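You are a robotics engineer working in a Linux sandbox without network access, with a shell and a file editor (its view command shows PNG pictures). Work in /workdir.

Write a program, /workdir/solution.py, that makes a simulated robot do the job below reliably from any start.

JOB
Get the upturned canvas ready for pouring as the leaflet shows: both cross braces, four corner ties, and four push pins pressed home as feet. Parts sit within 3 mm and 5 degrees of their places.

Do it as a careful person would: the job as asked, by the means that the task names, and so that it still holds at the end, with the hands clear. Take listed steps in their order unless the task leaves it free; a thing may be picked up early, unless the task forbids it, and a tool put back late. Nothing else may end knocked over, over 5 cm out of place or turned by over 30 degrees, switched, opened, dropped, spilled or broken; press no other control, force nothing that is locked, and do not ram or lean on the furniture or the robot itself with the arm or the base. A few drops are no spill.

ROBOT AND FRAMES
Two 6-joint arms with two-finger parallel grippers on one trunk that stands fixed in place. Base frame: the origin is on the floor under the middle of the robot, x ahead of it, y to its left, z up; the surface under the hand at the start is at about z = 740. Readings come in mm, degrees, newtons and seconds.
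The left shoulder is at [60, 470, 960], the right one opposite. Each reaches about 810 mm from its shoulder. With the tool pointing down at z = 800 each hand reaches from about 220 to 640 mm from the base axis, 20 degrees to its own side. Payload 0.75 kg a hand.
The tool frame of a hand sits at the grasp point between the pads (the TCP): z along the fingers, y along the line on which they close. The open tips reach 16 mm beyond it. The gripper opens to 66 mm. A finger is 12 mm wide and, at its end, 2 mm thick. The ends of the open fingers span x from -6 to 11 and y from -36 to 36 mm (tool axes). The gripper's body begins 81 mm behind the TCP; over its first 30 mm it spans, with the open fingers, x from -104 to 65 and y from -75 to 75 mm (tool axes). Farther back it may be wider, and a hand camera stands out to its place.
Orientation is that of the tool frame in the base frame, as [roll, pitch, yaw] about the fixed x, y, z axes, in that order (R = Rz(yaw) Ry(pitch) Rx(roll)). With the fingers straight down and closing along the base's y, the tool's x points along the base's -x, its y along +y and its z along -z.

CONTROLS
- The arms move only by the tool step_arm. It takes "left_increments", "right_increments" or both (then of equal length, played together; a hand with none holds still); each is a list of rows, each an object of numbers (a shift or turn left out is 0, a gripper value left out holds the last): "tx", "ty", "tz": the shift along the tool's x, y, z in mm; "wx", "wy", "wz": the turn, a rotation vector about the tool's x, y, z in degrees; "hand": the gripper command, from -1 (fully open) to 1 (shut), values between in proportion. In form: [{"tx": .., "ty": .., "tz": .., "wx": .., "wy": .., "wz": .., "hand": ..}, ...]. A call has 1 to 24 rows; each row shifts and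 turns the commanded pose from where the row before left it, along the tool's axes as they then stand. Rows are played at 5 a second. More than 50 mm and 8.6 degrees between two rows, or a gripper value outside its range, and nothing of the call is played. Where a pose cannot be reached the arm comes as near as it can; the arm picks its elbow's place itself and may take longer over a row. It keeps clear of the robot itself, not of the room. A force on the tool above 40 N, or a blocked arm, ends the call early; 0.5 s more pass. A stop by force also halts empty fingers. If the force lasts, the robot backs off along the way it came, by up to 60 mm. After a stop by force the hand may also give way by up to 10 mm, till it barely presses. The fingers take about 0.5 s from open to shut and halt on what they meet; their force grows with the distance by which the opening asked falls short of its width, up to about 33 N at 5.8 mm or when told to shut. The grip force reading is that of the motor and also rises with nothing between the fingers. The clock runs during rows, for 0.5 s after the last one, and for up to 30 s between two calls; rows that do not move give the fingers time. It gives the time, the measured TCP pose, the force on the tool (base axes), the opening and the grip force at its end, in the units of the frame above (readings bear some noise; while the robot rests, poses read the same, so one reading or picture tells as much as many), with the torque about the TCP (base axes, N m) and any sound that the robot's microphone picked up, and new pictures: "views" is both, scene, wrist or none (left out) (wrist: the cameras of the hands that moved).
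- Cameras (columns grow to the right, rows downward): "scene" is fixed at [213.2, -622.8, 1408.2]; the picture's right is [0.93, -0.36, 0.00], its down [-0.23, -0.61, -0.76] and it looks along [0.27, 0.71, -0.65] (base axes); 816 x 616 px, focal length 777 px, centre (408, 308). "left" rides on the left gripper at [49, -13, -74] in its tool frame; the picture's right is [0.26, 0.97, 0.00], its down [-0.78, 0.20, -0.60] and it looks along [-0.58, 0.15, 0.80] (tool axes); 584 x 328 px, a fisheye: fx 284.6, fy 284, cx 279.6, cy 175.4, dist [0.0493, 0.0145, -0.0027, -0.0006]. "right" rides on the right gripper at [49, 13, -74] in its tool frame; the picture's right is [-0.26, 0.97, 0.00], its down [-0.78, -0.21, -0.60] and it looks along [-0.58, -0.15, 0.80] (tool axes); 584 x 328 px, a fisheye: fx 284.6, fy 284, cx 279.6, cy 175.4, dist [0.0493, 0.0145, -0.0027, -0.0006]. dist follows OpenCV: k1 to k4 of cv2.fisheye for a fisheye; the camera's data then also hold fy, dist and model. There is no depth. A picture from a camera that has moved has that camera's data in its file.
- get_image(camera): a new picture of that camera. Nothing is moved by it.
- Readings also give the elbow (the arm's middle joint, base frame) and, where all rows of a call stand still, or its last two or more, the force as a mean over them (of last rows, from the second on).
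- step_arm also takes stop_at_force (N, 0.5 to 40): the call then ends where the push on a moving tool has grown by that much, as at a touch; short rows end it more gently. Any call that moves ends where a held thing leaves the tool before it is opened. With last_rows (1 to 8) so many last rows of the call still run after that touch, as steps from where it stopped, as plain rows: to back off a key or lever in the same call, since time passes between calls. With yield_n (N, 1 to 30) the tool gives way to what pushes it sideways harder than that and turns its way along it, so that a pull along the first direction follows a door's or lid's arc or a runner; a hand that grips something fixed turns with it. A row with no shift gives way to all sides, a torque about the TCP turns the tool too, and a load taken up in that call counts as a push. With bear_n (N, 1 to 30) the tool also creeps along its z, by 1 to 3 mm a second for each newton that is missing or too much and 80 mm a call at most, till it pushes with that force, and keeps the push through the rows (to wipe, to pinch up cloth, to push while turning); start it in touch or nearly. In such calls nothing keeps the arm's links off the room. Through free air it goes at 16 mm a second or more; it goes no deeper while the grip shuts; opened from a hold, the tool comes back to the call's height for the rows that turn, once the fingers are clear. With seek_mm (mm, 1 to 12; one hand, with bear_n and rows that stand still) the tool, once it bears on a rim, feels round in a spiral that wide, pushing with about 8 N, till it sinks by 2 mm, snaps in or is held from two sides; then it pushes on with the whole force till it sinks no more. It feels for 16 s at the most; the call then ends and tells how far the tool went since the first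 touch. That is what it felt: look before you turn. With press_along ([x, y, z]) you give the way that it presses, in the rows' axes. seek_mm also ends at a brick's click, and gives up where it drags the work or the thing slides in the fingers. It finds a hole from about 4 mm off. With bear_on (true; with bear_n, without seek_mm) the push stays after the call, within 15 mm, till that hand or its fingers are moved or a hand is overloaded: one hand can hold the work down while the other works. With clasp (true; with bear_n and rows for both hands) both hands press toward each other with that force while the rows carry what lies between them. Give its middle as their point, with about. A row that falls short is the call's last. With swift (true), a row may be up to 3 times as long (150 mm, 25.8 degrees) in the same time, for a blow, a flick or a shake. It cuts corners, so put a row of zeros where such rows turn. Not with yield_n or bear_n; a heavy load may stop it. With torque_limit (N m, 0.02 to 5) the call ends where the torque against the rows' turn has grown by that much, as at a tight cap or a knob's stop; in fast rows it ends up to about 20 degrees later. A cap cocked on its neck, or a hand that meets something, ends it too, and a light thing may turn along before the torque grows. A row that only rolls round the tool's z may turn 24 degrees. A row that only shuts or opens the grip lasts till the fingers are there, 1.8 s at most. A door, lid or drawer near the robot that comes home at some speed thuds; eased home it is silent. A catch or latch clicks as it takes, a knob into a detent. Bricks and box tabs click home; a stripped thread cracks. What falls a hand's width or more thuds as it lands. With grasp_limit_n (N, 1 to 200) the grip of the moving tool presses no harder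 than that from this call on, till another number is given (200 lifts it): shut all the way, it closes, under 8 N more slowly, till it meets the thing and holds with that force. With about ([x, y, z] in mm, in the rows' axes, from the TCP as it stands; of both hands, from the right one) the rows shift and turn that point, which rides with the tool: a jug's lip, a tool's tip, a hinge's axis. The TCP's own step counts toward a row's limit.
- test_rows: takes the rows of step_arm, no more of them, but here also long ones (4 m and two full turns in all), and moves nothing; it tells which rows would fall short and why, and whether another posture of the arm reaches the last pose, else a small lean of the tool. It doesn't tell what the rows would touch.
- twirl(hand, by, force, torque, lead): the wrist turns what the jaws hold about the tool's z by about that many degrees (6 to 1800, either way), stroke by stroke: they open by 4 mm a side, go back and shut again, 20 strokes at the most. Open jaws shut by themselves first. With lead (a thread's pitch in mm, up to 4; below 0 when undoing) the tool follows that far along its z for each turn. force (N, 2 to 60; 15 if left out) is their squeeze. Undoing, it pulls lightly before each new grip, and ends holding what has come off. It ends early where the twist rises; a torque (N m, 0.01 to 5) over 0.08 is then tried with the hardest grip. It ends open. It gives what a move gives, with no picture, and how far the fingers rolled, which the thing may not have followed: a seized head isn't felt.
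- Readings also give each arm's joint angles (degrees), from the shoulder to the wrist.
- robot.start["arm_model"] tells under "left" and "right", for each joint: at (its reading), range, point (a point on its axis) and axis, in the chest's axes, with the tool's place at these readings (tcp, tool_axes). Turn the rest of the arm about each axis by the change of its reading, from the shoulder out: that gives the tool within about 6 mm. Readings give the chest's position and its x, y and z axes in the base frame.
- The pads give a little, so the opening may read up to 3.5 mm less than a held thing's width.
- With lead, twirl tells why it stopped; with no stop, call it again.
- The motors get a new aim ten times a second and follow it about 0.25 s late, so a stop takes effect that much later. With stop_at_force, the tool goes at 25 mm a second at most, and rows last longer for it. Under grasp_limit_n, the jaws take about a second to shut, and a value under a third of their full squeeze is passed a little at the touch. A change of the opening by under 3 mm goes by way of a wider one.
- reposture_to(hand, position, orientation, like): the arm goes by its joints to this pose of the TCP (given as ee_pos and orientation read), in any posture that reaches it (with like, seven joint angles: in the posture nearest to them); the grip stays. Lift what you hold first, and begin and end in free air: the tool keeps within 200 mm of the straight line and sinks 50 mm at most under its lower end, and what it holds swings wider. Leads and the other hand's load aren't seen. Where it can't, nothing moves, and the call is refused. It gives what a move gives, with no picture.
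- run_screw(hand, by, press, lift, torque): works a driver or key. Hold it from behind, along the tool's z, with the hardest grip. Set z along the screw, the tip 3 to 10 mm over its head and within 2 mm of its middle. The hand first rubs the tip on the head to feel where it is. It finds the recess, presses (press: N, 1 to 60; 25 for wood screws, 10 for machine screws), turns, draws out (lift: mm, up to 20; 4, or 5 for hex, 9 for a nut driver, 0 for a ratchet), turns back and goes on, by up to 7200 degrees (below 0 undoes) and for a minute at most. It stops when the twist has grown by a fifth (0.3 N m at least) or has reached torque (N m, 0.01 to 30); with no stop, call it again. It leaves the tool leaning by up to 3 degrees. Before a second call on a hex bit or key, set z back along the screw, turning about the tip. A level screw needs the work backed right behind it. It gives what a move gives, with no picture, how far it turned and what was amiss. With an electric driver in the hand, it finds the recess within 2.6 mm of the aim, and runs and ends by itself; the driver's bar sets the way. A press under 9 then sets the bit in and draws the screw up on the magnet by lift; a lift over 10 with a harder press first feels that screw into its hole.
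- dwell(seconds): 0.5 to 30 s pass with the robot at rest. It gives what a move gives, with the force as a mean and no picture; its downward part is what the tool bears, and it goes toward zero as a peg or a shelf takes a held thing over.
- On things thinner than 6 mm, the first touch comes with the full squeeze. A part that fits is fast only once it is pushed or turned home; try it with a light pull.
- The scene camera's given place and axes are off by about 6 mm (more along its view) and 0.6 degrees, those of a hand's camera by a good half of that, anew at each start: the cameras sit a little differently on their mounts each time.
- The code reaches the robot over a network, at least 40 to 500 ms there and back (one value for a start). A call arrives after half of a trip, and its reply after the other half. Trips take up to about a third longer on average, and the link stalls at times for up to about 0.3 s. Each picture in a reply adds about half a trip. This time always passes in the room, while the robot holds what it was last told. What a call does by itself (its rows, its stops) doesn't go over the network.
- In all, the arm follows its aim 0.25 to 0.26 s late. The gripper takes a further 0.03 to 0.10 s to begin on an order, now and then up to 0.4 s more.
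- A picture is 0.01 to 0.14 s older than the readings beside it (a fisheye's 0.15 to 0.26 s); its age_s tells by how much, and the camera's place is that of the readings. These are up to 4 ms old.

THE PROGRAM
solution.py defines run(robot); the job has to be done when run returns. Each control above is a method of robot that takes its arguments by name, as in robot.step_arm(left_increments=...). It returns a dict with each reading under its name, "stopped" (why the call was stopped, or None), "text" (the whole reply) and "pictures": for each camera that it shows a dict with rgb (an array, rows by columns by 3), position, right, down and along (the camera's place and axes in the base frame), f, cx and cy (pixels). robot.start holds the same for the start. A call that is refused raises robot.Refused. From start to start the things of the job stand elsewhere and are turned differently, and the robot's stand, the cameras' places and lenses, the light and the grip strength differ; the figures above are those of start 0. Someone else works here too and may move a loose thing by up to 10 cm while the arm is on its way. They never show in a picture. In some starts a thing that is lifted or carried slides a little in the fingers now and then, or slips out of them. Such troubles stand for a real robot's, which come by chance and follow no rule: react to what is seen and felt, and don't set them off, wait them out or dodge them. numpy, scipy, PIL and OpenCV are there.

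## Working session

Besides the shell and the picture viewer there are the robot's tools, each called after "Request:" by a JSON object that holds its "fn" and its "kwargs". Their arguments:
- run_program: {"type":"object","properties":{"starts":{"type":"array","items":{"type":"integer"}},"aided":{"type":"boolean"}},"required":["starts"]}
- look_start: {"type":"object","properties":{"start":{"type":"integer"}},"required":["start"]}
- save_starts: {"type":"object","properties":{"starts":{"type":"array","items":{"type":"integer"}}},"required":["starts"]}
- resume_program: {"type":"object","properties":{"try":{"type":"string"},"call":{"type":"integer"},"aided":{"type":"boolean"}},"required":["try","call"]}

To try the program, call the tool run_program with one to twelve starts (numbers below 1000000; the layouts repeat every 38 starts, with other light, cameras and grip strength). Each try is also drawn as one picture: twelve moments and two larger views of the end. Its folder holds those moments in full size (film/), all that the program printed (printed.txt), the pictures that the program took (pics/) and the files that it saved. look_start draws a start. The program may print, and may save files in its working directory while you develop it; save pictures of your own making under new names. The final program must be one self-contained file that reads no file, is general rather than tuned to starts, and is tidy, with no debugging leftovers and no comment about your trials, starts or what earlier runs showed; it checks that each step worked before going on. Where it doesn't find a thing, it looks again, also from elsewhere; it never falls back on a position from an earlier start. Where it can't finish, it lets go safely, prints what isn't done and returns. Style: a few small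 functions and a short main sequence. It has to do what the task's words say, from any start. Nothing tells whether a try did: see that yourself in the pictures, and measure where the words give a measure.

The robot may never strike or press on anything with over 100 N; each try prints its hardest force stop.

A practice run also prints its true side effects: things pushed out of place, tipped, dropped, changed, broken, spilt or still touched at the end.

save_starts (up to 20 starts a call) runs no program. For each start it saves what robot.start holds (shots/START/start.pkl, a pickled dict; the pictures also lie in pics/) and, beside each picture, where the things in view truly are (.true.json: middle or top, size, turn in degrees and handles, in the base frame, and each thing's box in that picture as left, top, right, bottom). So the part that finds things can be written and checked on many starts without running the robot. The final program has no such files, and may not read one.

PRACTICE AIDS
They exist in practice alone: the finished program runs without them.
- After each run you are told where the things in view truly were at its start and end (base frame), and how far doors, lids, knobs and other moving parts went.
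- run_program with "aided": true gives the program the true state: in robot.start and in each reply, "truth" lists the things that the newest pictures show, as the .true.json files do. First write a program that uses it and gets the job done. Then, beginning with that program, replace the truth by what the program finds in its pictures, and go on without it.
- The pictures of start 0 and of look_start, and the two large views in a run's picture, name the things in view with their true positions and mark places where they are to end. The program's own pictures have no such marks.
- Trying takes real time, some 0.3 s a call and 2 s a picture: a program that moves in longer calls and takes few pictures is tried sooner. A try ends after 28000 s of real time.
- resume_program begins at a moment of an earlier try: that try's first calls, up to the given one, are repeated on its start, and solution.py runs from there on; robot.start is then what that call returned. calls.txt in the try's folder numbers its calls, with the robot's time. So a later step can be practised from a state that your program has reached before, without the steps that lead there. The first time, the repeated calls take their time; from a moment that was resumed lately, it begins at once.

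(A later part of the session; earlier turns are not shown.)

Request:
{"fn": "run_program", "kwargs": {"starts": [126,127,128,129,130,131,132,133,134,135,136,137]}}

```text
start 126: the program ran to its end; ended at 1381 s after 740 calls; force stops 0; side effects: shirt pile was pushed out of place; shirt pile was pushed out of place; shirt purple was pushed out of place; picture: runs/050_start126/film.png
truly, at the start (base frame, mm): upturned canvas middle [385.0, -48.0, 759.0], turned -90.0 degrees; cross brace middle [385.0, 98.0, 751.0], turned 180.0 degrees; cross brace middle [385.0, 146.0, 751.0], turned 180.0 degrees; corner tie middle [273.0, -203.0, 750.0], turned -26.0 degrees; corner tie middle [359.0, -246.0, 750.0], turned -92.0 degrees; corner tie middle [411.0, -246.0, 750.0], turned -89.0 degrees; corner tie middle [463.0, -246.0, 750.0], turned -94.0 degrees; red push pin middle [263.0, 228.0, 749.0], turned -170.0 degrees; red push pin middle [527.0, 239.0, 749.0], turned -36.0 degrees; red push pin middle [347.0, 198.0, 767.0], turned 107.0 degrees; red push pin middle [557.0, 246.0, 749.0], turned 140.0 degrees; prep board middle [385.0, -48.0, 748.0], turned -90.0 degrees; yellow t-shirt middle [362.0, 330.0, 763.0], its own corners (two of the hem, then the upper outer ends) [[271.0, 339.0, 742.0], [320.0, 261.0, 755.0], [387.0, 229.0, 751.0], [360.0, 437.0, 741.0]], the middle of its top edge [453.0, 266.0, 754.0], 24% lying open; leaflet middle [646.0, -33.0, 873.0], turned -92.0 degrees; purple t-shirt middle [349.0, -447.0, 761.0], its own corners (two of the hem, then the upper outer ends) [[306.0, -455.0, 745.0], [292.0, -428.0, 742.0], [335.0, -492.0, 741.0], [292.0, -374.0, 741.0]], the middle of its top edge [388.0, -458.0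, 746.0], 27% lying open
truly, at the end (base frame, mm): upturned canvas middle [420.0, -212.0, 759.0], turned -91.0 degrees; cross brace middle [420.0, -212.0, 760.0], turned 89.0 degrees; cross brace middle [420.0, -212.0, 760.0], turned -1.0 degrees; corner tie middle [353.0, -278.0, 769.0], turned -46.0 degrees; corner tie middle [487.0, -147.0, 769.0], turned 134.0 degrees; corner tie middle [485.0, -279.0, 769.0], turned -136.0 degrees; corner tie middle [355.0, -146.0, 769.0], turned 44.0 degrees; red push pin middle [329.0, -119.0, 775.0], turned -69.0 degrees; red push pin middle [327.0, -303.0, 775.0], turned 48.0 degrees; purple t-shirt middle [349.0, -524.0, 763.0], its own corners (two of the hem, then the upper outer ends) [[307.0, -511.0, 746.0], [299.0, -484.0, 742.0], [326.0, -553.0, 741.0], [308.0, -474.0, 751.0]], the middle of its top edge [386.0, -537.0, 747.0], 23% lying open; teal paint jar middle [300.0, -650.0, 772.0], turned -100.0 degrees; yellow t-shirt middle [362.0, 330.0, 763.0], its own corners (two of the hem, then the upper outer ends) [[271.0, 339.0, 742.0], [320.0, 261.0, 755.0], [387.0, 229.0, 751.0], [360.0, 437.0, 741.0]], the middle of its top edge [453.0, 266.0, 754.0], 24% lying open; pink paint jar middle [375.0, -715.0, 772.0], turned -87.0 degrees; gold paint jar middle [285.0, -735.0, 772.0], turned -83.0 degrees; shipping label middle [520.0, -670.0, 815.0], turned -90.0 degrees; label feeder middle [546.0, -670.0, 777.0], turned -90.0 degrees
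Both braces, four ties and four pins are in place.

start 127: the program ran to its end; ended at 1234 s after 608 calls; force stops 0; side effects: none; picture: runs/050_start127/film.png
truly, at the start (base frame, mm): upturned canvas middle [385.0, -48.0, 759.0], turned -90.0 degrees; cross brace middle [385.0, 98.0, 751.0], turned 180.0 degrees; cross brace middle [385.0, 146.0, 751.0], turned 180.0 degrees; corner tie middle [285.0, -248.0, 750.0], turned 27.0 degrees; corner tie middle [359.0, -246.0, 750.0], turned -92.0 degrees; corner tie middle [411.0, -246.0, 750.0], turned -89.0 degrees; corner tie middle [498.0, -253.0, 750.0], turned -115.0 degrees; red push pin middle [552.0, 218.0, 749.0], turned -63.0 degrees; red push pin middle [274.0, 173.0, 755.0], turned 178.0 degrees; red push pin middle [535.0, 53.0, 753.0], turned -41.0 degrees; red push pin middle [559.0, 281.0, 749.0], turned -11.0 degrees; yellow t-shirt middle [362.0, 330.0, 763.0], its own corners (two of the hem, then the upper outer ends) [[271.0, 339.0, 742.0], [320.0, 261.0, 755.0], [387.0, 229.0, 751.0], [360.0, 437.0, 741.0]], the middle of its top edge [453.0, 266.0, 754.0], 24% lying open; prep board middle [385.0, -48.0, 748.0], turned -90.0 degrees; leaflet middle [643.0, -48.0, 873.0], turned -90.0 degrees; purple t-shirt middle [349.0, -447.0, 761.0], its own corners (two of the hem, then the upper outer ends) [[306.0, -455.0, 745.0], [292.0, -428.0, 742.0], [335.0, -492.0, 741.0], [292.0, -374.0, 741.0]], the middle of its top edge [388.0, -458.0, 746.0], 27% lying open
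truly, at the end (base frame, mm): upturned canvas middle [387.0, -49.0, 759.0], turned -90.0 degrees; cross brace middle [387.0, -49.0, 760.0], turned 90.0 degrees; cross brace middle [387.0, -49.0, 760.0], turned 0.0 degrees; corner tie middle [321.0, 17.0, 769.0], turned 46.0 degrees; corner tie middle [453.0, 17.0, 769.0], turned 135.0 degrees; corner tie middle [453.0, -114.0, 769.0], turned 45.0 degrees; corner tie middle [322.0, -115.0, 769.0], turned -45.0 degrees; red push pin middle [295.0, -141.0, 775.0], turned 108.0 degrees; red push pin middle [479.0, -141.0, 775.0], turned 36.0 degrees; red push pin middle [294.0, 42.0, 775.0], turned -157.0 degrees; red push pin middle [478.0, 43.0, 775.0], turned -133.0 degrees; purple t-shirt middle [349.0, -447.0, 761.0], its own corners (two of the hem, then the upper outer ends) [[306.0, -455.0, 745.0], [292.0, -428.0, 742.0], [335.0, -492.0, 741.0], [292.0, -374.0, 741.0]], the middle of its top edge [388.0, -458.0, 746.0], 27% lying open; teal paint jar middle [300.0, -650.0, 772.0], turned -100.0 degrees; yellow t-shirt middle [362.0, 330.0, 763.0], its own corners (two of the hem, then the upper outer ends) [[271.0, 339.0, 742.0], [320.0, 261.0, 755.0], [387.0, 229.0, 751.0], [360.0, 437.0, 741.0]], the middle of its top edge [453.0, 266.0, 754.0], 24% lying open; gold paint jar middle [285.0, -735.0, 772.0], turned -83.0 degrees; pink paint jar middle [375.0, -715.0, 772.0], turned -87.0 degrees
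Both braces, four ties and four pins are in place.

start 128: the program ran to its end; ended at 1147 s after 639 calls; force stops 0; side effects: none; picture: runs/050_start128/film.png
truly, at the start (base frame, mm): upturned canvas middle [435.0, 2.0, 759.0], turned -90.0 degrees; cross brace middle [435.0, 148.0, 751.0], turned -180.0 degrees; cross brace middle [435.0, 196.0, 751.0], turned -180.0 degrees; corner tie middle [339.0, -208.0, 750.0], turned 76.0 degrees; corner tie middle [409.0, -196.0, 750.0], turned -92.0 degrees; corner tie middle [461.0, -196.0, 750.0], turned -89.0 degrees; corner tie middle [513.0, -196.0, 750.0], turned -94.0 degrees; red push pin middle [597.0, 251.0, 749.0], turned 91.0 degrees; red push pin middle [544.0, 172.0, 755.0], turned 98.0 degrees; red push pin middle [546.0, 252.0, 758.0], turned 165.0 degrees; red push pin middle [277.0, 266.0, 749.0], turned 58.0 degrees; yellow t-shirt middle [412.0, 380.0, 763.0], its own corners (two of the hem, then the upper outer ends) [[321.0, 389.0, 742.0], [370.0, 311.0, 755.0], [437.0, 279.0, 751.0], [410.0, 487.0, 741.0]], the middle of its top edge [503.0, 316.0, 754.0], 24% lying open; prep board middle [435.0, 2.0, 748.0], turned -90.0 degrees; purple t-shirt middle [399.0, -397.0, 761.0], its own corners (two of the hem, then the upper outer ends) [[356.0, -405.0, 745.0], [342.0, -378.0, 742.0], [385.0, -442.0, 741.0], [342.0, -324.0, 741.0]], the middle of its top edge [438.0, -408.0, 746.0], 27% lying open; leaflet middle [693.0, 2.0, 873.0], turned -90.0 degrees
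truly, at the end (base frame, mm): upturned canvas middle [465.0, -31.0, 759.0], turned -90.0 degrees; cross brace middle [465.0, -31.0, 760.0], turned 90.0 degrees; cross brace middle [465.0, -31.0, 760.0], turned 180.0 degrees; corner tie middle [398.0, -97.0, 769.0], turned 134.0 degrees; corner tie middle [530.0, -97.0, 769.0], turned 45.0 degrees; corner tie middle [399.0, 36.0, 769.0], turned 45.0 degrees; corner tie middle [531.0, 35.0, 769.0], turned -45.0 degrees; red push pin middle [372.0, -123.0, 775.0], turned -64.0 degrees; red push pin middle [557.0, 60.0, 775.0], turned -97.0 degrees; red push pin middle [373.0, 61.0, 775.0], turned -126.0 degrees; red push pin middle [556.0, -124.0, 775.0], turned 50.0 degrees; teal paint jar middle [350.0, -600.0, 772.0], turned -100.0 degrees; purple t-shirt middle [399.0, -397.0, 761.0], its own corners (two of the hem, then the upper outer ends) [[356.0, -405.0, 745.0], [342.0, -378.0, 742.0], [385.0, -442.0, 741.0], [342.0, -324.0, 741.0]], the middle of its top edge [438.0, -408.0, 746.0], 27% lying open; gold paint jar middle [335.0, -685.0, 772.0], turned -83.0 degrees; yellow t-shirt middle [412.0, 380.0, 763.0], its own corners (two of the hem, then the upper outer ends) [[321.0, 389.0, 742.0], [370.0, 311.0, 755.0], [437.0, 279.0, 751.0], [410.0, 487.0, 741.0]], the middle of its top edge [503.0, 316.0, 754.0], 24% lying open; pink paint jar middle [425.0, -665.0, 772.0], turned -87.0 degrees
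truly, parts that move: brown carton left wall turns from 90 (shut) to 0 (open) degrees: 2 at the start, 2 to 2 on the way, 2 at the end
Both braces, four ties and four pins are in place.

start 129: the program ran to its end; ended at 1280 s after 678 calls; force stops 0; side effects: none; picture: runs/050_start129/film.png
truly, at the start (base frame, mm): upturned canvas middle [400.0, 9.0, 759.0], turned 180.0 degrees; cross brace middle [435.0, 148.0, 751.0], turned -180.0 degrees; cross brace middle [434.0, 196.0, 751.0], turned -180.0 degrees; corner tie middle [357.0, -196.0, 750.0], turned -87.0 degrees; corner tie middle [409.0, -196.0, 750.0], turned -92.0 degrees; corner tie middle [461.0, -196.0, 750.0], turned -89.0 degrees; corner tie middle [313.0, -183.0, 750.0], turned 80.0 degrees; red push pin middle [527.0, 289.0, 749.0], turned -54.0 degrees; red push pin middle [559.0, 225.0, 755.0], turned -121.0 degrees; red push pin middle [275.0, 279.0, 749.0], turned 128.0 degrees; red push pin middle [543.0, -59.0, 755.0], turned 99.0 degrees; yellow t-shirt middle [411.0, 380.0, 763.0], its own corners (two of the hem, then the upper outer ends) [[321.0, 389.0, 742.0], [370.0, 311.0, 755.0], [437.0, 279.0, 751.0], [410.0, 487.0, 741.0]], the middle of its top edge [503.0, 316.0, 754.0], 24% lying open; prep board middle [435.0, 2.0, 748.0], turned -90.0 degrees; purple t-shirt middle [400.0, -397.0, 761.0], its own corners (two of the hem, then the upper outer ends) [[357.0, -405.0, 745.0], [342.0, -378.0, 742.0], [386.0, -442.0, 741.0], [342.0, -323.0, 741.0]], the middle of its top edge [438.0, -408.0, 746.0], 27% lying open; leaflet middle [693.0, 2.0, 873.0], turned -90.0 degrees
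truly, at the end (base frame, mm): upturned canvas middle [402.0, 7.0, 759.0], turned 180.0 degrees; cross brace middle [402.0, 7.0, 760.0], turned 90.0 degrees; cross brace middle [402.0, 8.0, 760.0], turned 0.0 degrees; corner tie middle [468.0, 73.0, 769.0], turned 135.0 degrees; corner tie middle [336.0, -58.0, 769.0], turned -45.0 degrees; corner tie middle [468.0, -58.0, 769.0], turned -135.0 degrees; corner tie middle [336.0, 73.0, 769.0], turned -135.0 degrees; red push pin middle [493.0, -85.0, 775.0], turned 65.0 degrees; red push pin middle [310.0, 99.0, 775.0], turned -148.0 degrees; red push pin middle [309.0, -85.0, 775.0], turned 45.0 degrees; red push pin middle [494.0, 99.0, 775.0], turned -107.0 degrees; teal paint jar middle [350.0, -600.0, 772.0], turned -100.0 degrees; gold paint jar middle [335.0, -685.0, 772.0], turned -83.0 degrees; purple t-shirt middle [400.0, -397.0, 761.0], its own corners (two of the hem, then the upper outer ends) [[357.0, -405.0, 745.0], [342.0, -378.0, 742.0], [386.0, -442.0, 741.0], [342.0, -323.0, 741.0]], the middle of its top edge [438.0, -408.0, 746.0], 27% lying open; yellow t-shirt middle [411.0, 380.0, 763.0], its own corners (two of the hem, then the upper outer ends) [[321.0, 389.0, 742.0], [369.0, 311.0, 755.0], [437.0, 280.0, 751.0], [410.0, 487.0, 741.0]], the middle of its top edge [503.0, 316.0, 754.0], 24% lying open; pink paint jar middle [425.0, -665.0, 772.0], turned -87.0 degrees
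Both braces, four ties and four pins are in place.

start 130: the program ran to its end; ended at 1875 s after 984 calls; force stops 0; side effects: none; picture: runs/050_start130/film.png
truly, at the start (base frame, mm): upturned canvas middle [435.0, 52.0, 759.0], turned -90.0 degrees; cross brace middle [435.0, 198.0, 751.0], turned 180.0 degrees; cross brace middle [435.0, 246.0, 751.0], turned 180.0 degrees; corner tie middle [309.0, -162.0, 750.0], turned -122.0 degrees; corner tie middle [409.0, -146.0, 750.0], turned -92.0 degrees; corner tie middle [461.0, -146.0, 750.0], turned -89.0 degrees; corner tie middle [513.0, -146.0, 750.0], turned -94.0 degrees; red push pin middle [268.0, 136.0, 749.0], turned 136.0 degrees; red push pin middle [409.0, 296.0, 767.0], turned 90.0 degrees; red push pin middle [294.0, 275.0, 751.0], turned -77.0 degrees; red push pin middle [582.0, 172.0, 749.0], turned 176.0 degrees; prep board middle [435.0, 52.0, 748.0], turned -90.0 degrees; purple t-shirt middle [399.0, -347.0, 761.0], its own corners (two of the hem, then the upper outer ends) [[356.0, -355.0, 745.0], [342.0, -328.0, 742.0], [385.0, -392.0, 741.0], [342.0, -274.0, 741.0]], the middle of its top edge [438.0, -358.0, 746.0], 27% lying open; yellow t-shirt middle [412.0, 430.0, 763.0], its own corners (two of the hem, then the upper outer ends) [[321.0, 439.0, 742.0], [370.0, 361.0, 755.0], [437.0, 329.0, 751.0], [410.0, 537.0, 741.0]], the middle of its top edge [503.0, 366.0, 754.0], 24% lying open; leaflet middle [693.0, 52.0, 873.0], turned -90.0 degrees; folded teal t-shirt middle [650.0, -329.0, 770.0], turned -89.0 degrees
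truly, at the end (base frame, mm): upturned canvas middle [424.0, 40.0, 759.0], turned -84.0 degrees; cross brace middle [424.0, 40.0, 760.0], turned 96.0 degrees; cross brace middle [424.0, 40.0, 760.0], turned -174.0 degrees; corner tie middle [351.0, 99.0, 769.0], turned 51.0 degrees; corner tie middle [482.0, 113.0, 769.0], turned 141.0 degrees; corner tie middle [365.0, -32.0, 769.0], turned -39.0 degrees; corner tie middle [497.0, -18.0, 769.0], turned -129.0 degrees; red push pin middle [343.0, -61.0, 775.0], turned -52.0 degrees; red push pin middle [505.0, 142.0, 775.0], turned -7.0 degrees; red push pin middle [525.0, -41.0, 776.0], turned -122.0 degrees; teal paint jar middle [350.0, -550.0, 772.0], turned -100.0 degrees; gold paint jar middle [335.0, -635.0, 772.0], turned -83.0 degrees; yellow t-shirt middle [412.0, 430.0, 763.0], its own corners (two of the hem, then the upper outer ends) [[321.0, 439.0, 742.0], [370.0, 361.0, 755.0], [437.0, 329.0, 751.0], [410.0, 537.0, 741.0]], the middle of its top edge [503.0, 366.0, 754.0], 24% lying open; pink paint jar middle [425.0, -615.0, 772.0], turned -87.0 degrees; purple t-shirt middle [399.0, -347.0, 761.0], its own corners (two of the hem, then the upper outer ends) [[356.0, -355.0, 745.0], [342.0, -328.0, 742.0], [385.0, -392.0, 741.0], [342.0, -274.0, 741.0]], the middle of its top edge [438.0, -358.0, 746.0], 27% lying open; shipping label middle [570.0, -570.0, 815.0], turned -90.0 degrees
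truly, parts that move: brown carton left bottom flap turns from 90 (shut) to 0 (open) degrees: 0 at the start, 0 to 0 on the way, 0 at the end
Both braces, four ties and four pins are in place.

start 131: the program ran to its end; ended at 1637 s after 786 calls; force stops 0; side effects: none; picture: runs/050_start131/film.png
truly, at the start (base frame, mm): upturned canvas middle [485.0, -48.0, 759.0], turned -90.0 degrees; cross brace middle [485.0, 98.0, 751.0], turned 180.0 degrees; cross brace middle [485.0, 146.0, 751.0], turned 180.0 degrees; corner tie middle [378.0, -239.0, 750.0], turned -139.0 degrees; corner tie middle [459.0, -246.0, 750.0], turned -92.0 degrees; corner tie middle [511.0, -246.0, 750.0], turned -89.0 degrees; corner tie middle [563.0, -246.0, 750.0], turned -94.0 degrees; red push pin middle [321.0, -66.0, 749.0], turned 145.0 degrees; red push pin middle [459.0, 196.0, 767.0], turned 90.0 degrees; red push pin middle [612.0, 141.0, 755.0], turned -13.0 degrees; red push pin middle [595.0, 235.0, 749.0], turned -110.0 degrees; yellow t-shirt middle [462.0, 330.0, 763.0], its own corners (two of the hem, then the upper outer ends) [[371.0, 339.0, 742.0], [420.0, 261.0, 755.0], [487.0, 229.0, 751.0], [460.0, 437.0, 741.0]], the middle of its top edge [553.0, 266.0, 754.0], 24% lying open; prep board middle [485.0, -48.0, 748.0], turned -90.0 degrees; leaflet middle [742.0, 25.0, 873.0], turned -91.0 degrees
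truly, at the end (base frame, mm): upturned canvas middle [488.0, -49.0, 759.0], turned -89.0 degrees; cross brace middle [489.0, -49.0, 760.0], turned 91.0 degrees; cross brace middle [489.0, -49.0, 760.0], turned -179.0 degrees; corner tie middle [423.0, -115.0, 769.0], turned -44.0 degrees; corner tie middle [554.0, 18.0, 769.0], turned -44.0 degrees; corner tie middle [555.0, -114.0, 769.0], turned -134.0 degrees; corner tie middle [422.0, 16.0, 769.0], turned -134.0 degrees; red push pin middle [582.0, -140.0, 775.0], turned 53.0 degrees; red push pin middle [579.0, 44.0, 775.0], turned -12.0 degrees; red push pin middle [395.0, 42.0, 775.0], turned -30.0 degrees; red push pin middle [397.0, -142.0, 775.0], turned -37.0 degrees; teal paint jar middle [400.0, -650.0, 772.0], turned -100.0 degrees; purple t-shirt middle [449.0, -447.0, 761.0], its own corners (two of the hem, then the upper outer ends) [[406.0, -455.0, 745.0], [392.0, -428.0, 742.0], [435.0, -492.0, 741.0], [392.0, -374.0, 741.0]], the middle of its top edge [488.0, -458.0, 746.0], 27% lying open; gold paint jar middle [385.0, -735.0, 772.0], turned -83.0 degrees; yellow t-shirt middle [462.0, 330.0, 763.0], its own corners (two of the hem, then the upper outer ends) [[371.0, 339.0, 742.0], [420.0, 261.0, 755.0], [487.0, 229.0, 751.0], [460.0, 437.0, 741.0]], the middle of its top edge [553.0, 266.0, 754.0], 24% lying open; pink paint jar middle [475.0, -715.0, 772.0], turned -87.0 degrees
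Both braces, four ties and four pins are in place.

start 132: the program ran to its end; ended at 1707 s after 864 calls; force stops 0; side effects: none; picture: runs/050_start132/film.png
truly, at the start (base frame, mm): upturned canvas middle [385.0, -48.0, 759.0], turned -90.0 degrees; cross brace middle [385.0, 98.0, 751.0], turned 180.0 degrees; cross brace middle [385.0, 146.0, 751.0], turned 180.0 degrees; corner tie middle [307.0, -246.0, 750.0], turned -87.0 degrees; corner tie middle [359.0, -246.0, 750.0], turned -92.0 degrees; corner tie middle [411.0, -246.0, 750.0], turned -89.0 degrees; corner tie middle [463.0, -246.0, 750.0], turned -94.0 degrees; red push pin middle [226.0, 36.0, 749.0], turned 11.0 degrees; red push pin middle [485.0, 261.0, 749.0], turned 76.0 degrees; red push pin middle [235.0, 157.0, 749.0], turned 77.0 degrees; red push pin middle [533.0, 132.0, 749.0], turned 149.0 degrees; prep board middle [385.0, -48.0, 748.0], turned -90.0 degrees; leaflet middle [642.0, -3.0, 873.0], turned -92.0 degrees; purple t-shirt middle [349.0, -447.0, 761.0], its own corners (two of the hem, then the upper outer ends) [[306.0, -455.0, 745.0], [292.0, -428.0, 742.0], [335.0, -492.0, 741.0], [292.0, -374.0, 741.0]], the middle of its top edge [388.0, -458.0, 746.0], 27% lying open; yellow t-shirt middle [362.0, 330.0, 763.0], its own corners (two of the hem, then the upper outer ends) [[271.0, 339.0, 742.0], [320.0, 261.0, 755.0], [387.0, 229.0, 751.0], [360.0, 437.0, 741.0]], the middle of its top edge [453.0, 266.0, 754.0], 24% lying open; folded teal t-shirt middle [600.0, -429.0, 770.0], turned -89.0 degrees
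truly, at the end (base frame, mm): upturned canvas middle [385.0, -48.0, 759.0], turned -90.0 degrees; cross brace middle [385.0, -48.0, 760.0], turned 90.0 degrees; cross brace middle [385.0, -49.0, 760.0], turned -180.0 degrees; corner tie middle [451.0, -114.0, 769.0], turned 45.0 degrees; corner tie middle [319.0, 17.0, 769.0], turned 45.0 degrees; corner tie middle [319.0, -115.0, 769.0], turned -45.0 degrees; corner tie middle [451.0, 18.0, 769.0], turned -45.0 degrees; red push pin middle [294.0, -141.0, 775.0], turned 107.0 degrees; red push pin middle [477.0, 44.0, 775.0], turned -118.0 degrees; red push pin middle [478.0, -140.0, 775.0], turned 65.0 degrees; red push pin middle [293.0, 43.0, 775.0], turned -136.0 degrees; purple t-shirt middle [349.0, -447.0, 761.0], its own corners (two of the hem, then the upper outer ends) [[306.0, -455.0, 745.0], [292.0, -428.0, 742.0], [335.0, -492.0, 741.0], [292.0, -374.0, 741.0]], the middle of its top edge [388.0, -458.0, 746.0], 27% lying open; teal paint jar middle [300.0, -650.0, 772.0], turned -100.0 degrees; yellow t-shirt middle [362.0, 330.0, 763.0], its own corners (two of the hem, then the upper outer ends) [[271.0, 339.0, 742.0], [320.0, 261.0, 755.0], [387.0, 229.0, 751.0], [360.0, 437.0, 741.0]], the middle of its top edge [453.0, 266.0, 754.0], 24% lying open; pink paint jar middle [375.0, -715.0, 772.0], turned -87.0 degrees; gold paint jar middle [285.0, -735.0, 772.0], turned -83.0 degrees
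Both braces, four ties and four pins are in place.

start 133: the program ran to its end; ended at 1403 s after 737 calls; force stops 0; side effects: none; picture: runs/050_start133/film.png
truly, at the start (base frame, mm): upturned canvas middle [448.0, 13.0, 759.0], turned 1.0 degrees; cross brace middle [435.0, 148.0, 751.0], turned 180.0 degrees; cross brace middle [435.0, 196.0, 751.0], turned 180.0 degrees; corner tie middle [335.0, -189.0, 750.0], turned 111.0 degrees; corner tie middle [409.0, -196.0, 750.0], turned -92.0 degrees; corner tie middle [461.0, -196.0, 750.0], turned -89.0 degrees; corner tie middle [522.0, -184.0, 750.0], turned -73.0 degrees; red push pin middle [318.0, 10.0, 755.0], turned 90.0 degrees; red push pin middle [552.0, 278.0, 749.0], turned -170.0 degrees; red push pin middle [485.0, 244.0, 767.0], turned -107.0 degrees; red push pin middle [283.0, 303.0, 749.0], turned 110.0 degrees; yellow t-shirt middle [412.0, 380.0, 763.0], its own corners (two of the hem, then the upper outer ends) [[321.0, 389.0, 742.0], [370.0, 311.0, 755.0], [437.0, 279.0, 751.0], [410.0, 487.0, 741.0]], the middle of its top edge [503.0, 316.0, 754.0], 24% lying open; prep board middle [435.0, 2.0, 748.0], turned -90.0 degrees; leaflet middle [690.0, 15.0, 873.0], turned -91.0 degrees; purple t-shirt middle [399.0, -397.0, 761.0], its own corners (two of the hem, then the upper outer ends) [[356.0, -405.0, 745.0], [342.0, -378.0, 742.0], [385.0, -442.0, 741.0], [342.0, -324.0, 741.0]], the middle of its top edge [438.0, -408.0, 746.0], 27% lying open
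truly, at the end (base frame, mm): upturned canvas middle [453.0, 11.0, 759.0], turned 1.0 degrees; cross brace middle [453.0, 11.0, 760.0], turned 91.0 degrees; cross brace middle [453.0, 11.0, 760.0], turned -179.0 degrees; corner tie middle [386.0, 75.0, 769.0], turned -134.0 degrees; corner tie middle [517.0, 78.0, 769.0], turned -44.0 degrees; corner tie middle [520.0, -54.0, 769.0], turned 46.0 degrees; corner tie middle [388.0, -57.0, 769.0], turned 136.0 degrees; red push pin middle [546.0, -79.0, 775.0], turned -149.0 degrees; red push pin middle [359.0, 101.0, 775.0], turned -141.0 degrees; red push pin middle [543.0, 105.0, 775.0], turned -102.0 degrees; red push pin middle [362.0, -83.0, 775.0], turned -22.0 degrees; teal paint jar middle [350.0, -600.0, 772.0], turned -100.0 degrees; purple t-shirt middle [399.0, -397.0, 761.0], its own corners (two of the hem, then the upper outer ends) [[356.0, -405.0, 745.0], [342.0, -378.0, 742.0], [385.0, -442.0, 741.0], [342.0, -324.0, 741.0]], the middle of its top edge [438.0, -408.0, 746.0], 27% lying open; gold paint jar middle [335.0, -685.0, 772.0], turned -83.0 degrees; yellow t-shirt middle [412.0, 380.0, 763.0], its own corners (two of the hem, then the upper outer ends) [[321.0, 389.0, 742.0], [370.0, 311.0, 755.0], [437.0, 279.0, 751.0], [410.0, 487.0, 741.0]], the middle of its top edge [503.0, 316.0, 754.0], 24% lying open; pink paint jar middle [425.0, -665.0, 772.0], turned -87.0 degrees
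truly, parts that move: brown carton left bottom flap turns from 90 (shut) to 0 (open) degrees: 0 at the start, 0 to 0 on the way, 0 at the end
Both braces, four ties and four pins are in place.

start 134: the program ran to its end; ended at 1224 s after 774 calls; force stops 0; side effects: none; picture: runs/050_start134/film.png
truly, at the start (base frame, mm): upturned canvas middle [485.0, -48.0, 759.0], turned -90.0 degrees; cross brace middle [485.0, 98.0, 751.0], turned 180.0 degrees; cross brace middle [485.0, 146.0, 751.0], turned 180.0 degrees; corner tie middle [407.0, -246.0, 750.0], turned -87.0 degrees; corner tie middle [459.0, -246.0, 750.0], turned -92.0 degrees; corner tie middle [511.0, -246.0, 750.0], turned -89.0 degrees; corner tie middle [582.0, -249.0, 750.0], turned 70.0 degrees; red push pin middle [607.0, 228.0, 749.0], turned 175.0 degrees; red push pin middle [645.0, 238.0, 749.0], turned -115.0 degrees; red push pin middle [604.0, 136.0, 755.0], turned 150.0 degrees; red push pin middle [373.0, 85.0, 755.0], turned -129.0 degrees; prep board middle [485.0, -48.0, 748.0], turned -90.0 degrees; purple t-shirt middle [449.0, -447.0, 761.0], its own corners (two of the hem, then the upper outer ends) [[406.0, -455.0, 745.0], [392.0, -428.0, 742.0], [435.0, -492.0, 741.0], [392.0, -374.0, 741.0]], the middle of its top edge [488.0, -458.0, 746.0], 27% lying open; leaflet middle [746.0, -49.0, 873.0], turned -89.0 degrees
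truly, at the end (base frame, mm): upturned canvas middle [490.0, -49.0, 759.0], turned -90.0 degrees; cross brace middle [490.0, -48.0, 760.0], turned 90.0 degrees; cross brace middle [490.0, -49.0, 760.0], turned -180.0 degrees; corner tie middle [556.0, 17.0, 769.0], turned -45.0 degrees; corner tie middle [424.0, 18.0, 769.0], turned 45.0 degrees; corner tie middle [423.0, -114.0, 769.0], turned -45.0 degrees; corner tie middle [556.0, -115.0, 769.0], turned 45.0 degrees; red push pin middle [398.0, 43.0, 775.0], turned 165.0 degrees; red push pin middle [582.0, -141.0, 775.0], turned -161.0 degrees; red push pin middle [397.0, -141.0, 775.0], turned -121.0 degrees; red push pin middle [582.0, 43.0, 775.0], turned -90.0 degrees; teal paint jar middle [400.0, -650.0, 772.0], turned -100.0 degrees; purple t-shirt middle [449.0, -447.0, 761.0], its own corners (two of the hem, then the upper outer ends) [[406.0, -455.0, 745.0], [392.0, -428.0, 742.0], [435.0, -492.0, 741.0], [392.0, -374.0, 741.0]], the middle of its top edge [488.0, -458.0, 746.0], 27% lying open; gold paint jar middle [385.0, -735.0, 772.0], turned -83.0 degrees; yellow t-shirt middle [462.0, 330.0, 763.0], its own corners (two of the hem, then the upper outer ends) [[371.0, 339.0, 742.0], [420.0, 261.0, 755.0], [487.0, 229.0, 751.0], [460.0, 437.0, 741.0]], the middle of its top edge [553.0, 266.0, 754.0], 24% lying open; pink paint jar middle [475.0, -715.0, 772.0], turned -87.0 degrees
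Both braces, four ties and four pins are in place.

start 135: the program ran to its end; ended at 1563 s after 744 calls; force stops 0; side effects: none; picture: runs/050_start135/film.png
truly, at the start (base frame, mm): upturned canvas middle [485.0, -48.0, 759.0], turned -90.0 degrees; cross brace middle [485.0, 98.0, 751.0], turned -180.0 degrees; cross brace middle [485.0, 146.0, 751.0], turned -180.0 degrees; corner tie middle [407.0, -246.0, 750.0], turned -87.0 degrees; corner tie middle [459.0, -246.0, 750.0], turned -92.0 degrees; corner tie middle [541.0, -217.0, 750.0], turned -39.0 degrees; corner tie middle [342.0, -75.0, 748.0], turned 94.0 degrees; red push pin middle [344.0, 126.0, 751.0], turned 63.0 degrees; red push pin middle [519.0, 198.0, 767.0], turned 163.0 degrees; red push pin middle [663.0, 286.0, 749.0], turned -81.0 degrees; red push pin middle [615.0, 232.0, 749.0], turned 12.0 degrees; yellow t-shirt middle [462.0, 330.0, 763.0], its own corners (two of the hem, then the upper outer ends) [[371.0, 339.0, 742.0], [420.0, 261.0, 755.0], [487.0, 230.0, 751.0], [460.0, 437.0, 741.0]], the middle of its top edge [553.0, 266.0, 754.0], 24% lying open; prep board middle [485.0, -48.0, 748.0], turned -90.0 degrees; purple t-shirt middle [450.0, -447.0, 761.0], its own corners (two of the hem, then the upper outer ends) [[407.0, -455.0, 745.0], [392.0, -428.0, 742.0], [436.0, -492.0, 741.0], [392.0, -373.0, 741.0]], the middle of its top edge [488.0, -458.0, 746.0], 27% lying open; leaflet middle [739.0, -58.0, 873.0], turned -91.0 degrees
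truly, at the end (base frame, mm): upturned canvas middle [486.0, -42.0, 759.0], turned -89.0 degrees; cross brace middle [486.0, -42.0, 760.0], turned 91.0 degrees; cross brace middle [486.0, -42.0, 760.0], turned -179.0 degrees; corner tie middle [420.0, 23.0, 769.0], turned 46.0 degrees; corner tie middle [552.0, -107.0, 769.0], turned -134.0 degrees; corner tie middle [551.0, 24.0, 769.0], turned 135.0 degrees; corner tie middle [421.0, -109.0, 769.0], turned 136.0 degrees; red push pin middle [395.0, -135.0, 775.0], turned 18.0 degrees; red push pin middle [577.0, 51.0, 775.0], turned 75.0 degrees; red push pin middle [393.0, 49.0, 775.0], turned -12.0 degrees; red push pin middle [579.0, -133.0, 775.0], turned 71.0 degrees; teal paint jar middle [400.0, -650.0, 772.0], turned -100.0 degrees; purple t-shirt middle [450.0, -447.0, 761.0], its own corners (two of the hem, then the upper outer ends) [[407.0, -455.0, 745.0], [392.0, -428.0, 742.0], [436.0, -492.0, 741.0], [392.0, -373.0, 741.0]], the middle of its top edge [488.0, -458.0, 746.0], 27% lying open; gold paint jar middle [385.0, -735.0, 772.0], turned -83.0 degrees; yellow t-shirt middle [462.0, 330.0, 763.0], its own corners (two of the hem, then the upper outer ends) [[371.0, 339.0, 742.0], [420.0, 261.0, 755.0], [487.0, 230.0, 751.0], [460.0, 437.0, 741.0]], the middle of its top edge [553.0, 266.0, 754.0], 24% lying open; pink paint jar middle [475.0, -715.0, 772.0], turned -87.0 degrees
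Both braces, four ties and four pins are in place.

start 136: the program ran to its end; ended at 1294 s after 650 calls; force stops 0; side effects: none; picture: runs/050_start136/film.png
truly, at the start (base frame, mm): upturned canvas middle [385.0, -48.0, 759.0], turned -90.0 degrees; cross brace middle [385.0, 98.0, 751.0], turned -180.0 degrees; cross brace middle [385.0, 146.0, 751.0], turned -180.0 degrees; corner tie middle [273.0, -229.0, 750.0], turned 129.0 degrees; corner tie middle [359.0, -246.0, 750.0], turned -92.0 degrees; corner tie middle [403.0, -241.0, 750.0], turned 81.0 degrees; corner tie middle [463.0, -246.0, 750.0], turned -94.0 degrees; red push pin middle [533.0, 155.0, 749.0], turned 158.0 degrees; red push pin middle [578.0, 251.0, 749.0], turned 52.0 degrees; red push pin middle [509.0, 260.0, 749.0], turned -99.0 degrees; red push pin middle [501.0, 243.0, 749.0], turned -106.0 degrees; prep board middle [385.0, -48.0, 748.0], turned -90.0 degrees; purple t-shirt middle [350.0, -447.0, 761.0], its own corners (two of the hem, then the upper outer ends) [[307.0, -455.0, 745.0], [292.0, -428.0, 742.0], [336.0, -492.0, 741.0], [292.0, -373.0, 741.0]], the middle of its top edge [388.0, -458.0, 746.0], 27% lying open; yellow t-shirt middle [362.0, 330.0, 763.0], its own corners (two of the hem, then the upper outer ends) [[271.0, 339.0, 742.0], [320.0, 261.0, 755.0], [387.0, 229.0, 751.0], [360.0, 437.0, 741.0]], the middle of its top edge [453.0, 266.0, 754.0], 24% lying open; leaflet middle [643.0, -48.0, 873.0], turned -90.0 degrees; folded teal t-shirt middle [600.0, -429.0, 770.0], turned -89.0 degrees
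truly, at the end (base frame, mm): upturned canvas middle [385.0, -49.0, 759.0], turned -90.0 degrees; cross brace middle [385.0, -49.0, 760.0], turned 90.0 degrees; cross brace middle [385.0, -49.0, 760.0], turned 0.0 degrees; corner tie middle [319.0, 17.0, 769.0], turned -135.0 degrees; corner tie middle [451.0, -115.0, 769.0], turned -135.0 degrees; corner tie middle [319.0, -116.0, 769.0], turned -45.0 degrees; corner tie middle [450.0, 17.0, 769.0], turned -45.0 degrees; red push pin middle [293.0, -141.0, 775.0], turned 161.0 degrees; red push pin middle [477.0, 43.0, 775.0], turned -117.0 degrees; red push pin middle [293.0, 43.0, 775.0], turned 178.0 degrees; red push pin middle [477.0, -141.0, 775.0], turned 96.0 degrees; purple t-shirt middle [350.0, -447.0, 761.0], its own corners (two of the hem, then the upper outer ends) [[307.0, -455.0, 745.0], [292.0, -428.0, 742.0], [336.0, -492.0, 741.0], [292.0, -373.0, 741.0]], the middle of its top edge [388.0, -458.0, 746.0], 27% lying open; teal paint jar middle [300.0, -650.0, 772.0], turned -100.0 degrees; yellow t-shirt middle [362.0, 330.0, 763.0], its own corners (two of the hem, then the upper outer ends) [[271.0, 339.0, 742.0], [320.0, 261.0, 755.0], [387.0, 229.0, 751.0], [360.0, 437.0, 741.0]], the middle of its top edge [453.0, 266.0, 754.0], 24% lying open; pink paint jar middle [375.0, -715.0, 772.0], turned -87.0 degrees; gold paint jar middle [285.0, -735.0, 772.0], turned -83.0 degrees
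Both braces, four ties and four pins are in place.

start 137: the program ran to its end; ended at 1576 s after 870 calls; force stops 0; side effects: none; picture: runs/050_start137/film.png
truly, at the start (base frame, mm): upturned canvas middle [519.0, -40.0, 759.0], turned 1.0 degrees; cross brace middle [485.0, 98.0, 751.0], turned -180.0 degrees; cross brace middle [485.0, 146.0, 751.0], turned -180.0 degrees; corner tie middle [388.0, -188.0, 750.0], turned -7.0 degrees; corner tie middle [351.0, -94.0, 750.0], turned -88.0 degrees; corner tie middle [511.0, -246.0, 750.0], turned -89.0 degrees; corner tie middle [380.0, -267.0, 750.0], turned -107.0 degrees; red push pin middle [332.0, 122.0, 749.0], turned 70.0 degrees; red push pin middle [459.0, 196.0, 767.0], turned 90.0 degrees; red push pin middle [629.0, 146.0, 749.0], turned -3.0 degrees; red push pin middle [598.0, 287.0, 749.0], turned -80.0 degrees; prep board middle [485.0, -48.0, 748.0], turned -90.0 degrees; yellow t-shirt middle [462.0, 330.0, 763.0], its own corners (two of the hem, then the upper outer ends) [[371.0, 339.0, 742.0], [420.0, 261.0, 755.0], [487.0, 229.0, 751.0], [460.0, 437.0, 741.0]], the middle of its top edge [553.0, 266.0, 754.0], 24% lying open
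truly, at the end (base frame, mm): upturned canvas middle [520.0, -42.0, 759.0], turned 1.0 degrees; cross brace middle [520.0, -42.0, 760.0], turned 90.0 degrees; cross brace middle [520.0, -42.0, 760.0], turned 1.0 degrees; corner tie middle [454.0, -108.0, 769.0], turned 136.0 degrees; corner tie middle [585.0, 24.0, 769.0], turned -45.0 degrees; corner tie middle [453.0, 24.0, 769.0], turned -134.0 degrees; corner tie middle [587.0, -108.0, 769.0], turned 46.0 degrees; red push pin middle [613.0, -133.0, 775.0], turned 13.0 degrees; red push pin middle [611.0, 51.0, 775.0], turned -26.0 degrees; red push pin middle [429.0, -135.0, 775.0], turned -119.0 degrees; red push pin middle [427.0, 49.0, 775.0], turned 62.0 degrees; teal paint jar middle [400.0, -650.0, 772.0], turned -100.0 degrees; purple t-shirt middle [449.0, -447.0, 761.0], its own corners (two of the hem, then the upper outer ends) [[406.0, -455.0, 745.0], [392.0, -428.0, 742.0], [435.0, -492.0, 741.0], [392.0, -374.0, 741.0]], the middle of its top edge [488.0, -458.0, 746.0], 27% lying open; gold paint jar middle [385.0, -735.0, 772.0], turned -83.0 degrees; yellow t-shirt middle [462.0, 330.0, 763.0], its own corners (two of the hem, then the upper outer ends) [[371.0, 339.0, 742.0], [420.0, 261.0, 755.0], [487.0, 229.0, 751.0], [460.0, 437.0, 741.0]], the middle of its top edge [553.0, 266.0, 754.0], 24% lying open; pink paint jar middle [475.0, -715.0, 772.0], turned -87.0 degrees
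Both braces, four ties and four pins are in place.
```

View /workdir/runs/050_start126/film.png

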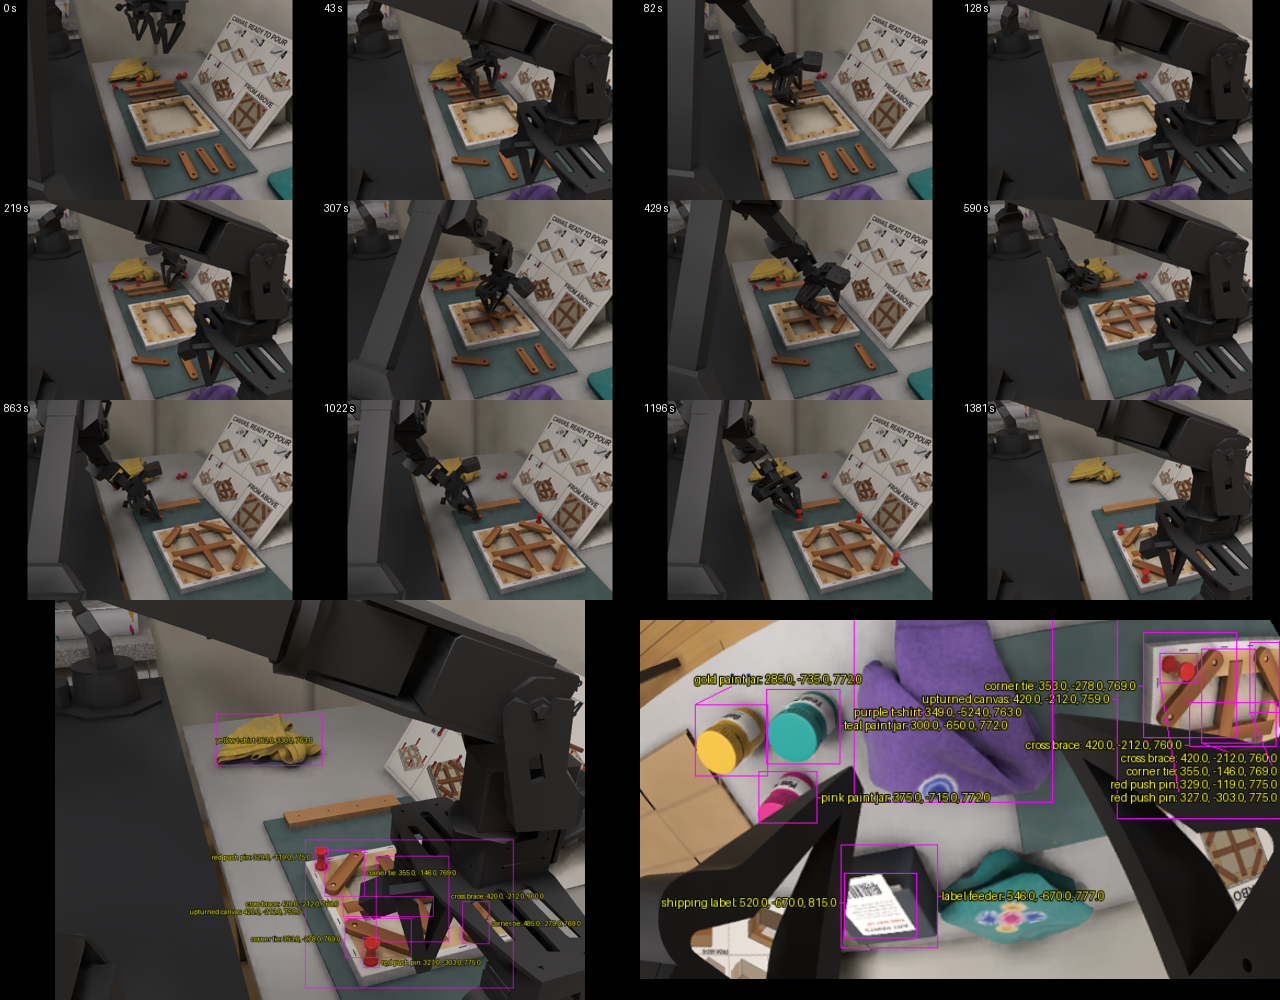

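```bash
cd /workdir; ls runs/050_start126 runs/050_start126/film; ls runs/050_start126/pics | wc -l; head -c 1500 runs/050_start126/calls.txt; ls runs/050_start126/pics | head
```

```text
runs/050_start126:
calls.txt
film
film.png
pics
printed.txt
solution.py

runs/050_start126/film:
00_0s.png
01_43s.png
02_82s.png
03_128s.png
04_219s.png
05_307s.png
06_429s.png
07_590s.png
08_863s.png
09_1022s.png
10_1196s.png
11_1381s.png
294
1 3.2 s step_arm
2 5.8 s step_arm
3 6.0 s get_image
4 9.3 s step_arm
5 9.4 s get_image
6 13.0 s step_arm
7 13.2 s get_image
8 16.6 s step_arm
9 16.8 s get_image
10 21.6 s step_arm
11 21.8 s get_image
12 26.2 s step_arm
13 26.4 s get_image
14 30.8 s step_arm
15 31.0 s get_image
16 35.5 s step_arm
17 35.9 s get_image
18 42.7 s step_arm
19 42.9 s get_image
20 49.1 s step_arm
21 53.1 s step_arm
22 53.3 s get_image
23 58.6 s step_arm
24 58.8 s get_image
25 63.9 s step_arm
26 64.1 s get_image
27 70.0 s step_arm
28 70.2 s get_image
29 76.1 s step_arm
30 76.4 s get_image
31 82.2 s step_arm
32 82.4 s get_image
33 88.2 s step_arm
34 88.4 s get_image
35 97.5 s step_arm
36 97.7 s get_image
37 100.3 s step_arm
38 100.5 s get_image
39 103.2 s step_arm
40 103.4 s get_image
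41 107.5 s step_arm
42 107.7 s get_image
43 112.1 s step_arm
44 116.5 s step_arm
45 116.6 s get_image
46 120.3 s step_arm
47 120.5 s get_image
48 123.3 s step_arm
49 123.5 s get_image
50 127.7 s step_arm
51 128.1 s get_image
52 131.1 s step_arm
53 131.3 s get_image
54 133.8 s step_arm
55 134.0 s get_image
56 163.7 s step_arm
57 163.9 s get_image
58 165.7 s step_arm
59 165.9 s get_image
60 167.2 s step_arm
61 168.3 s step_arm
62 169.2 s step_arm
63 170.1 s step_arm
64 172.1 s step_arm
65 174.2 s step_arm
66 174.6 s get_image
67 178.8 s step_arm
68 179.0 s get_image
69 181.6 s step_arm
70 182.5 s step_arm
71 183.6 s step_arm
72 184.8 s step_arm
73 185.9 s step_arm
74 186.8 s step_arm
75 186.9 s get_image
76 188.1 s step_arm000_left.json
000_left.png
000_right.json
000_right.png
000_scene.json
000_scene.png
004_left.json
004_left.png
006_left.json
006_left.png
```

```bash
cd /workdir && awk '$2>540 && $2<870' runs/050_start126/calls.txt | awk '{printf "%s:%s%s ", $1,$2,($4=="step_arm"?"":"("substr($4,1,1)")")}'; echo; cat dev/mont.py; cat runs/050_start126/pics/004_left.json | head -c 600
```

```text
318:543.5 319:543.7(g) 320:554.4 321:560.2 322:563.5 323:563.7(g) 324:569.5 325:570.8 326:571.0(g) 327:579.6 328:579.8(g) 329:581.1 330:582.2 331:582.5(g) 332:583.8 333:584.9 334:586.0 335:587.1 336:588.0 337:589.5 338:590.4 339:591.4 340:592.3 341:593.2 342:594.1 343:595.2 344:596.1 345:597.2 346:598.1 347:599.1 348:600.0 349:600.9 350:601.8 351:602.7 352:603.6 353:604.5 354:605.5 355:606.5 356:607.4 357:608.3 358:609.2 359:610.2 360:611.1 361:612.0 362:612.9 363:613.8 364:615.0 365:616.8 366:619.1 367:649.8(d) 368:651.6 369:651.8(g) 370:657.8 371:661.7 372:661.9(g) 373:668.8 374:670.1 375:670.3(g) 376:672.2 377:673.3 378:674.5 379:675.6 380:676.7 381:677.6 382:678.5 383:679.4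 384:680.3 385:681.2 386:682.2 387:683.7 388:686.0 389:687.0 390:688.3 391:691.8 392:694.8 393:695.0(g) 394:700.4 395:704.2 396:704.4(g) 397:707.0 398:707.2(g) 399:709.9 400:710.1(g) 401:714.2 402:714.4(g) 403:717.9 404:723.4 405:723.6(g) 406:727.4 407:727.6(g) 408:730.6 409:730.8(g) 410:734.9 411:735.1(g) 412:738.1 413:738.3(g) 414:740.9 415:741.1(g) 416:777.0 417:778.7 418:778.9(g) 419:783.7 420:783.9(g) 421:807.1 422:807.3(g) 423:809.4 424:809.6(g) 425:810.9 426:812.0 427:812.9 428:813.9 429:814.8 430:815.8 431:817.3 432:819.5 433:819.7(g) 434:825.6 435:829.9 436:830.1(g) 437:831.6 438:832.7 439:833.9 440:835.0 441:835.9 442:836.9 443:837.8 444:838.6 445:839.5 446:841.1 447:843.4 448:853.8 449:855.1 450:859.9 451:860.1(g) 452:861.9 453:863.0 454:864.2 455:865.5 456:866.6 457:866.8(g) 458:868.5 459:869.6 
import cv2,numpy as np,sys
def mont(ims,cols,scale=1):
    ims=[cv2.resize(i,None,fx=scale,fy=scale,interpolation=cv2.INTER_AREA if scale<1 else cv2.INTER_CUBIC) if scale!=1 else i for i in ims]
    h=max(i.shape[0] for i in ims);w=max(i.shape[1] for i in ims)
    rows=(len(ims)+cols-1)//cols
    o=np.zeros((rows*h,cols*w,3),np.uint8)
    for k,i in enumerate(ims):
        if i.ndim==2:i=cv2.cvtColor(i,cv2.COLOR_GRAY2BGR)
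        o[k//cols*h:k//cols*h+i.shape[0],k%cols*w:k%cols*w+i.shape[1]]=i
    return o
if __name__=='__main__':
    cv2.imwrite(sys.argv[1],mont([cv2.imread(f) for f in sys.argv[4:]],int(sys.argv[2]),float(sys.argv[3])))
{"position": [353.9, 67.0, 1015.2], "right": [0.5902, 0.8073, 0.0034], "down": [0.6527, -0.4796, 0.5865], "along": [0.4751, -0.3439, -0.81], "f": 284.6, "cx": 279.6, "cy": 175.4, "fy": 284.0, "dist": [0.0493, 0.0145, -0.0027, -0.0006], "model": "fisheye", "age_s": 0.2}
```

```bash
cd /workdir/runs/050_start126/pics && ls | grep png | awk -F_ '$1>318 && $1<400' | tr '\n' ' '; python3 /workdir/dev/mont.py /workdir/tmp/a.jpg 2 1.2 324_*.png 329_*.png 332_*.png 370_*.png 373_*.png 376_*.png
```

```text
319_right.png 321_right.png 323_right.png 326_right.png 333_right.png 335_right.png 342_right.png 357_right.png 359_right.png 364_left.png 367_left.png 369_left.png 372_left.png [ WARN:0@0.010] global loadsave.cpp:275 findDecoder imread_('324_*.png'): can't open/read file: check file path/integrity
[ WARN:0@0.010] global loadsave.cpp:275 findDecoder imread_('329_*.png'): can't open/read file: check file path/integrity
[ WARN:0@0.010] global loadsave.cpp:275 findDecoder imread_('332_*.png'): can't open/read file: check file path/integrity
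[ WARN:0@0.010] global loadsave.cpp:275 findDecoder imread_('370_*.png'): can't open/read file: check file path/integrity
[ WARN:0@0.010] global loadsave.cpp:275 findDecoder imread_('373_*.png'): can't open/read file: check file path/integrity
[ WARN:0@0.010] global loadsave.cpp:275 findDecoder imread_('376_*.png'): can't open/read file: check file path/integrity
Traceback (most recent call last):
  File "/workdir/dev/mont.py", line 12, in <module>
    cv2.imwrite(sys.argv[1],mont([cv2.imread(f) for f in sys.argv[4:]],int(sys.argv[2]),float(sys.argv[3])))
                            ~~~~^^^^^^^^^^^^^^^^^^^^^^^^^^^^^^^^^^^^^^^^^^^^^^^^^^^^^^^^^^^^^^^^^^^^^^^^^^^
  File "/workdir/dev/mont.py", line 3, in mont
    ims=[cv2.resize(i,None,fx=scale,fy=scale,interpolation=cv2.INTER_AREA if scale<1 else cv2.INTER_CUBIC) if scale!=1 else i for i in ims]
         ~~~~~~~~~~^^^^^^^^^^^^^^^^^^^^^^^^^^^^^^^^^^^^^^^^^^^^^^^^^^^^^^^^^^^^^^^^^^^^^^^^^^^^^^^^^^^^^^^
cv2.error: OpenCV(4.12.0) /io/opencv/modules/imgproc/src/resize.cpp:4208: error: (-215:Assertion failed) !ssize.empty() in function 'resize'
```

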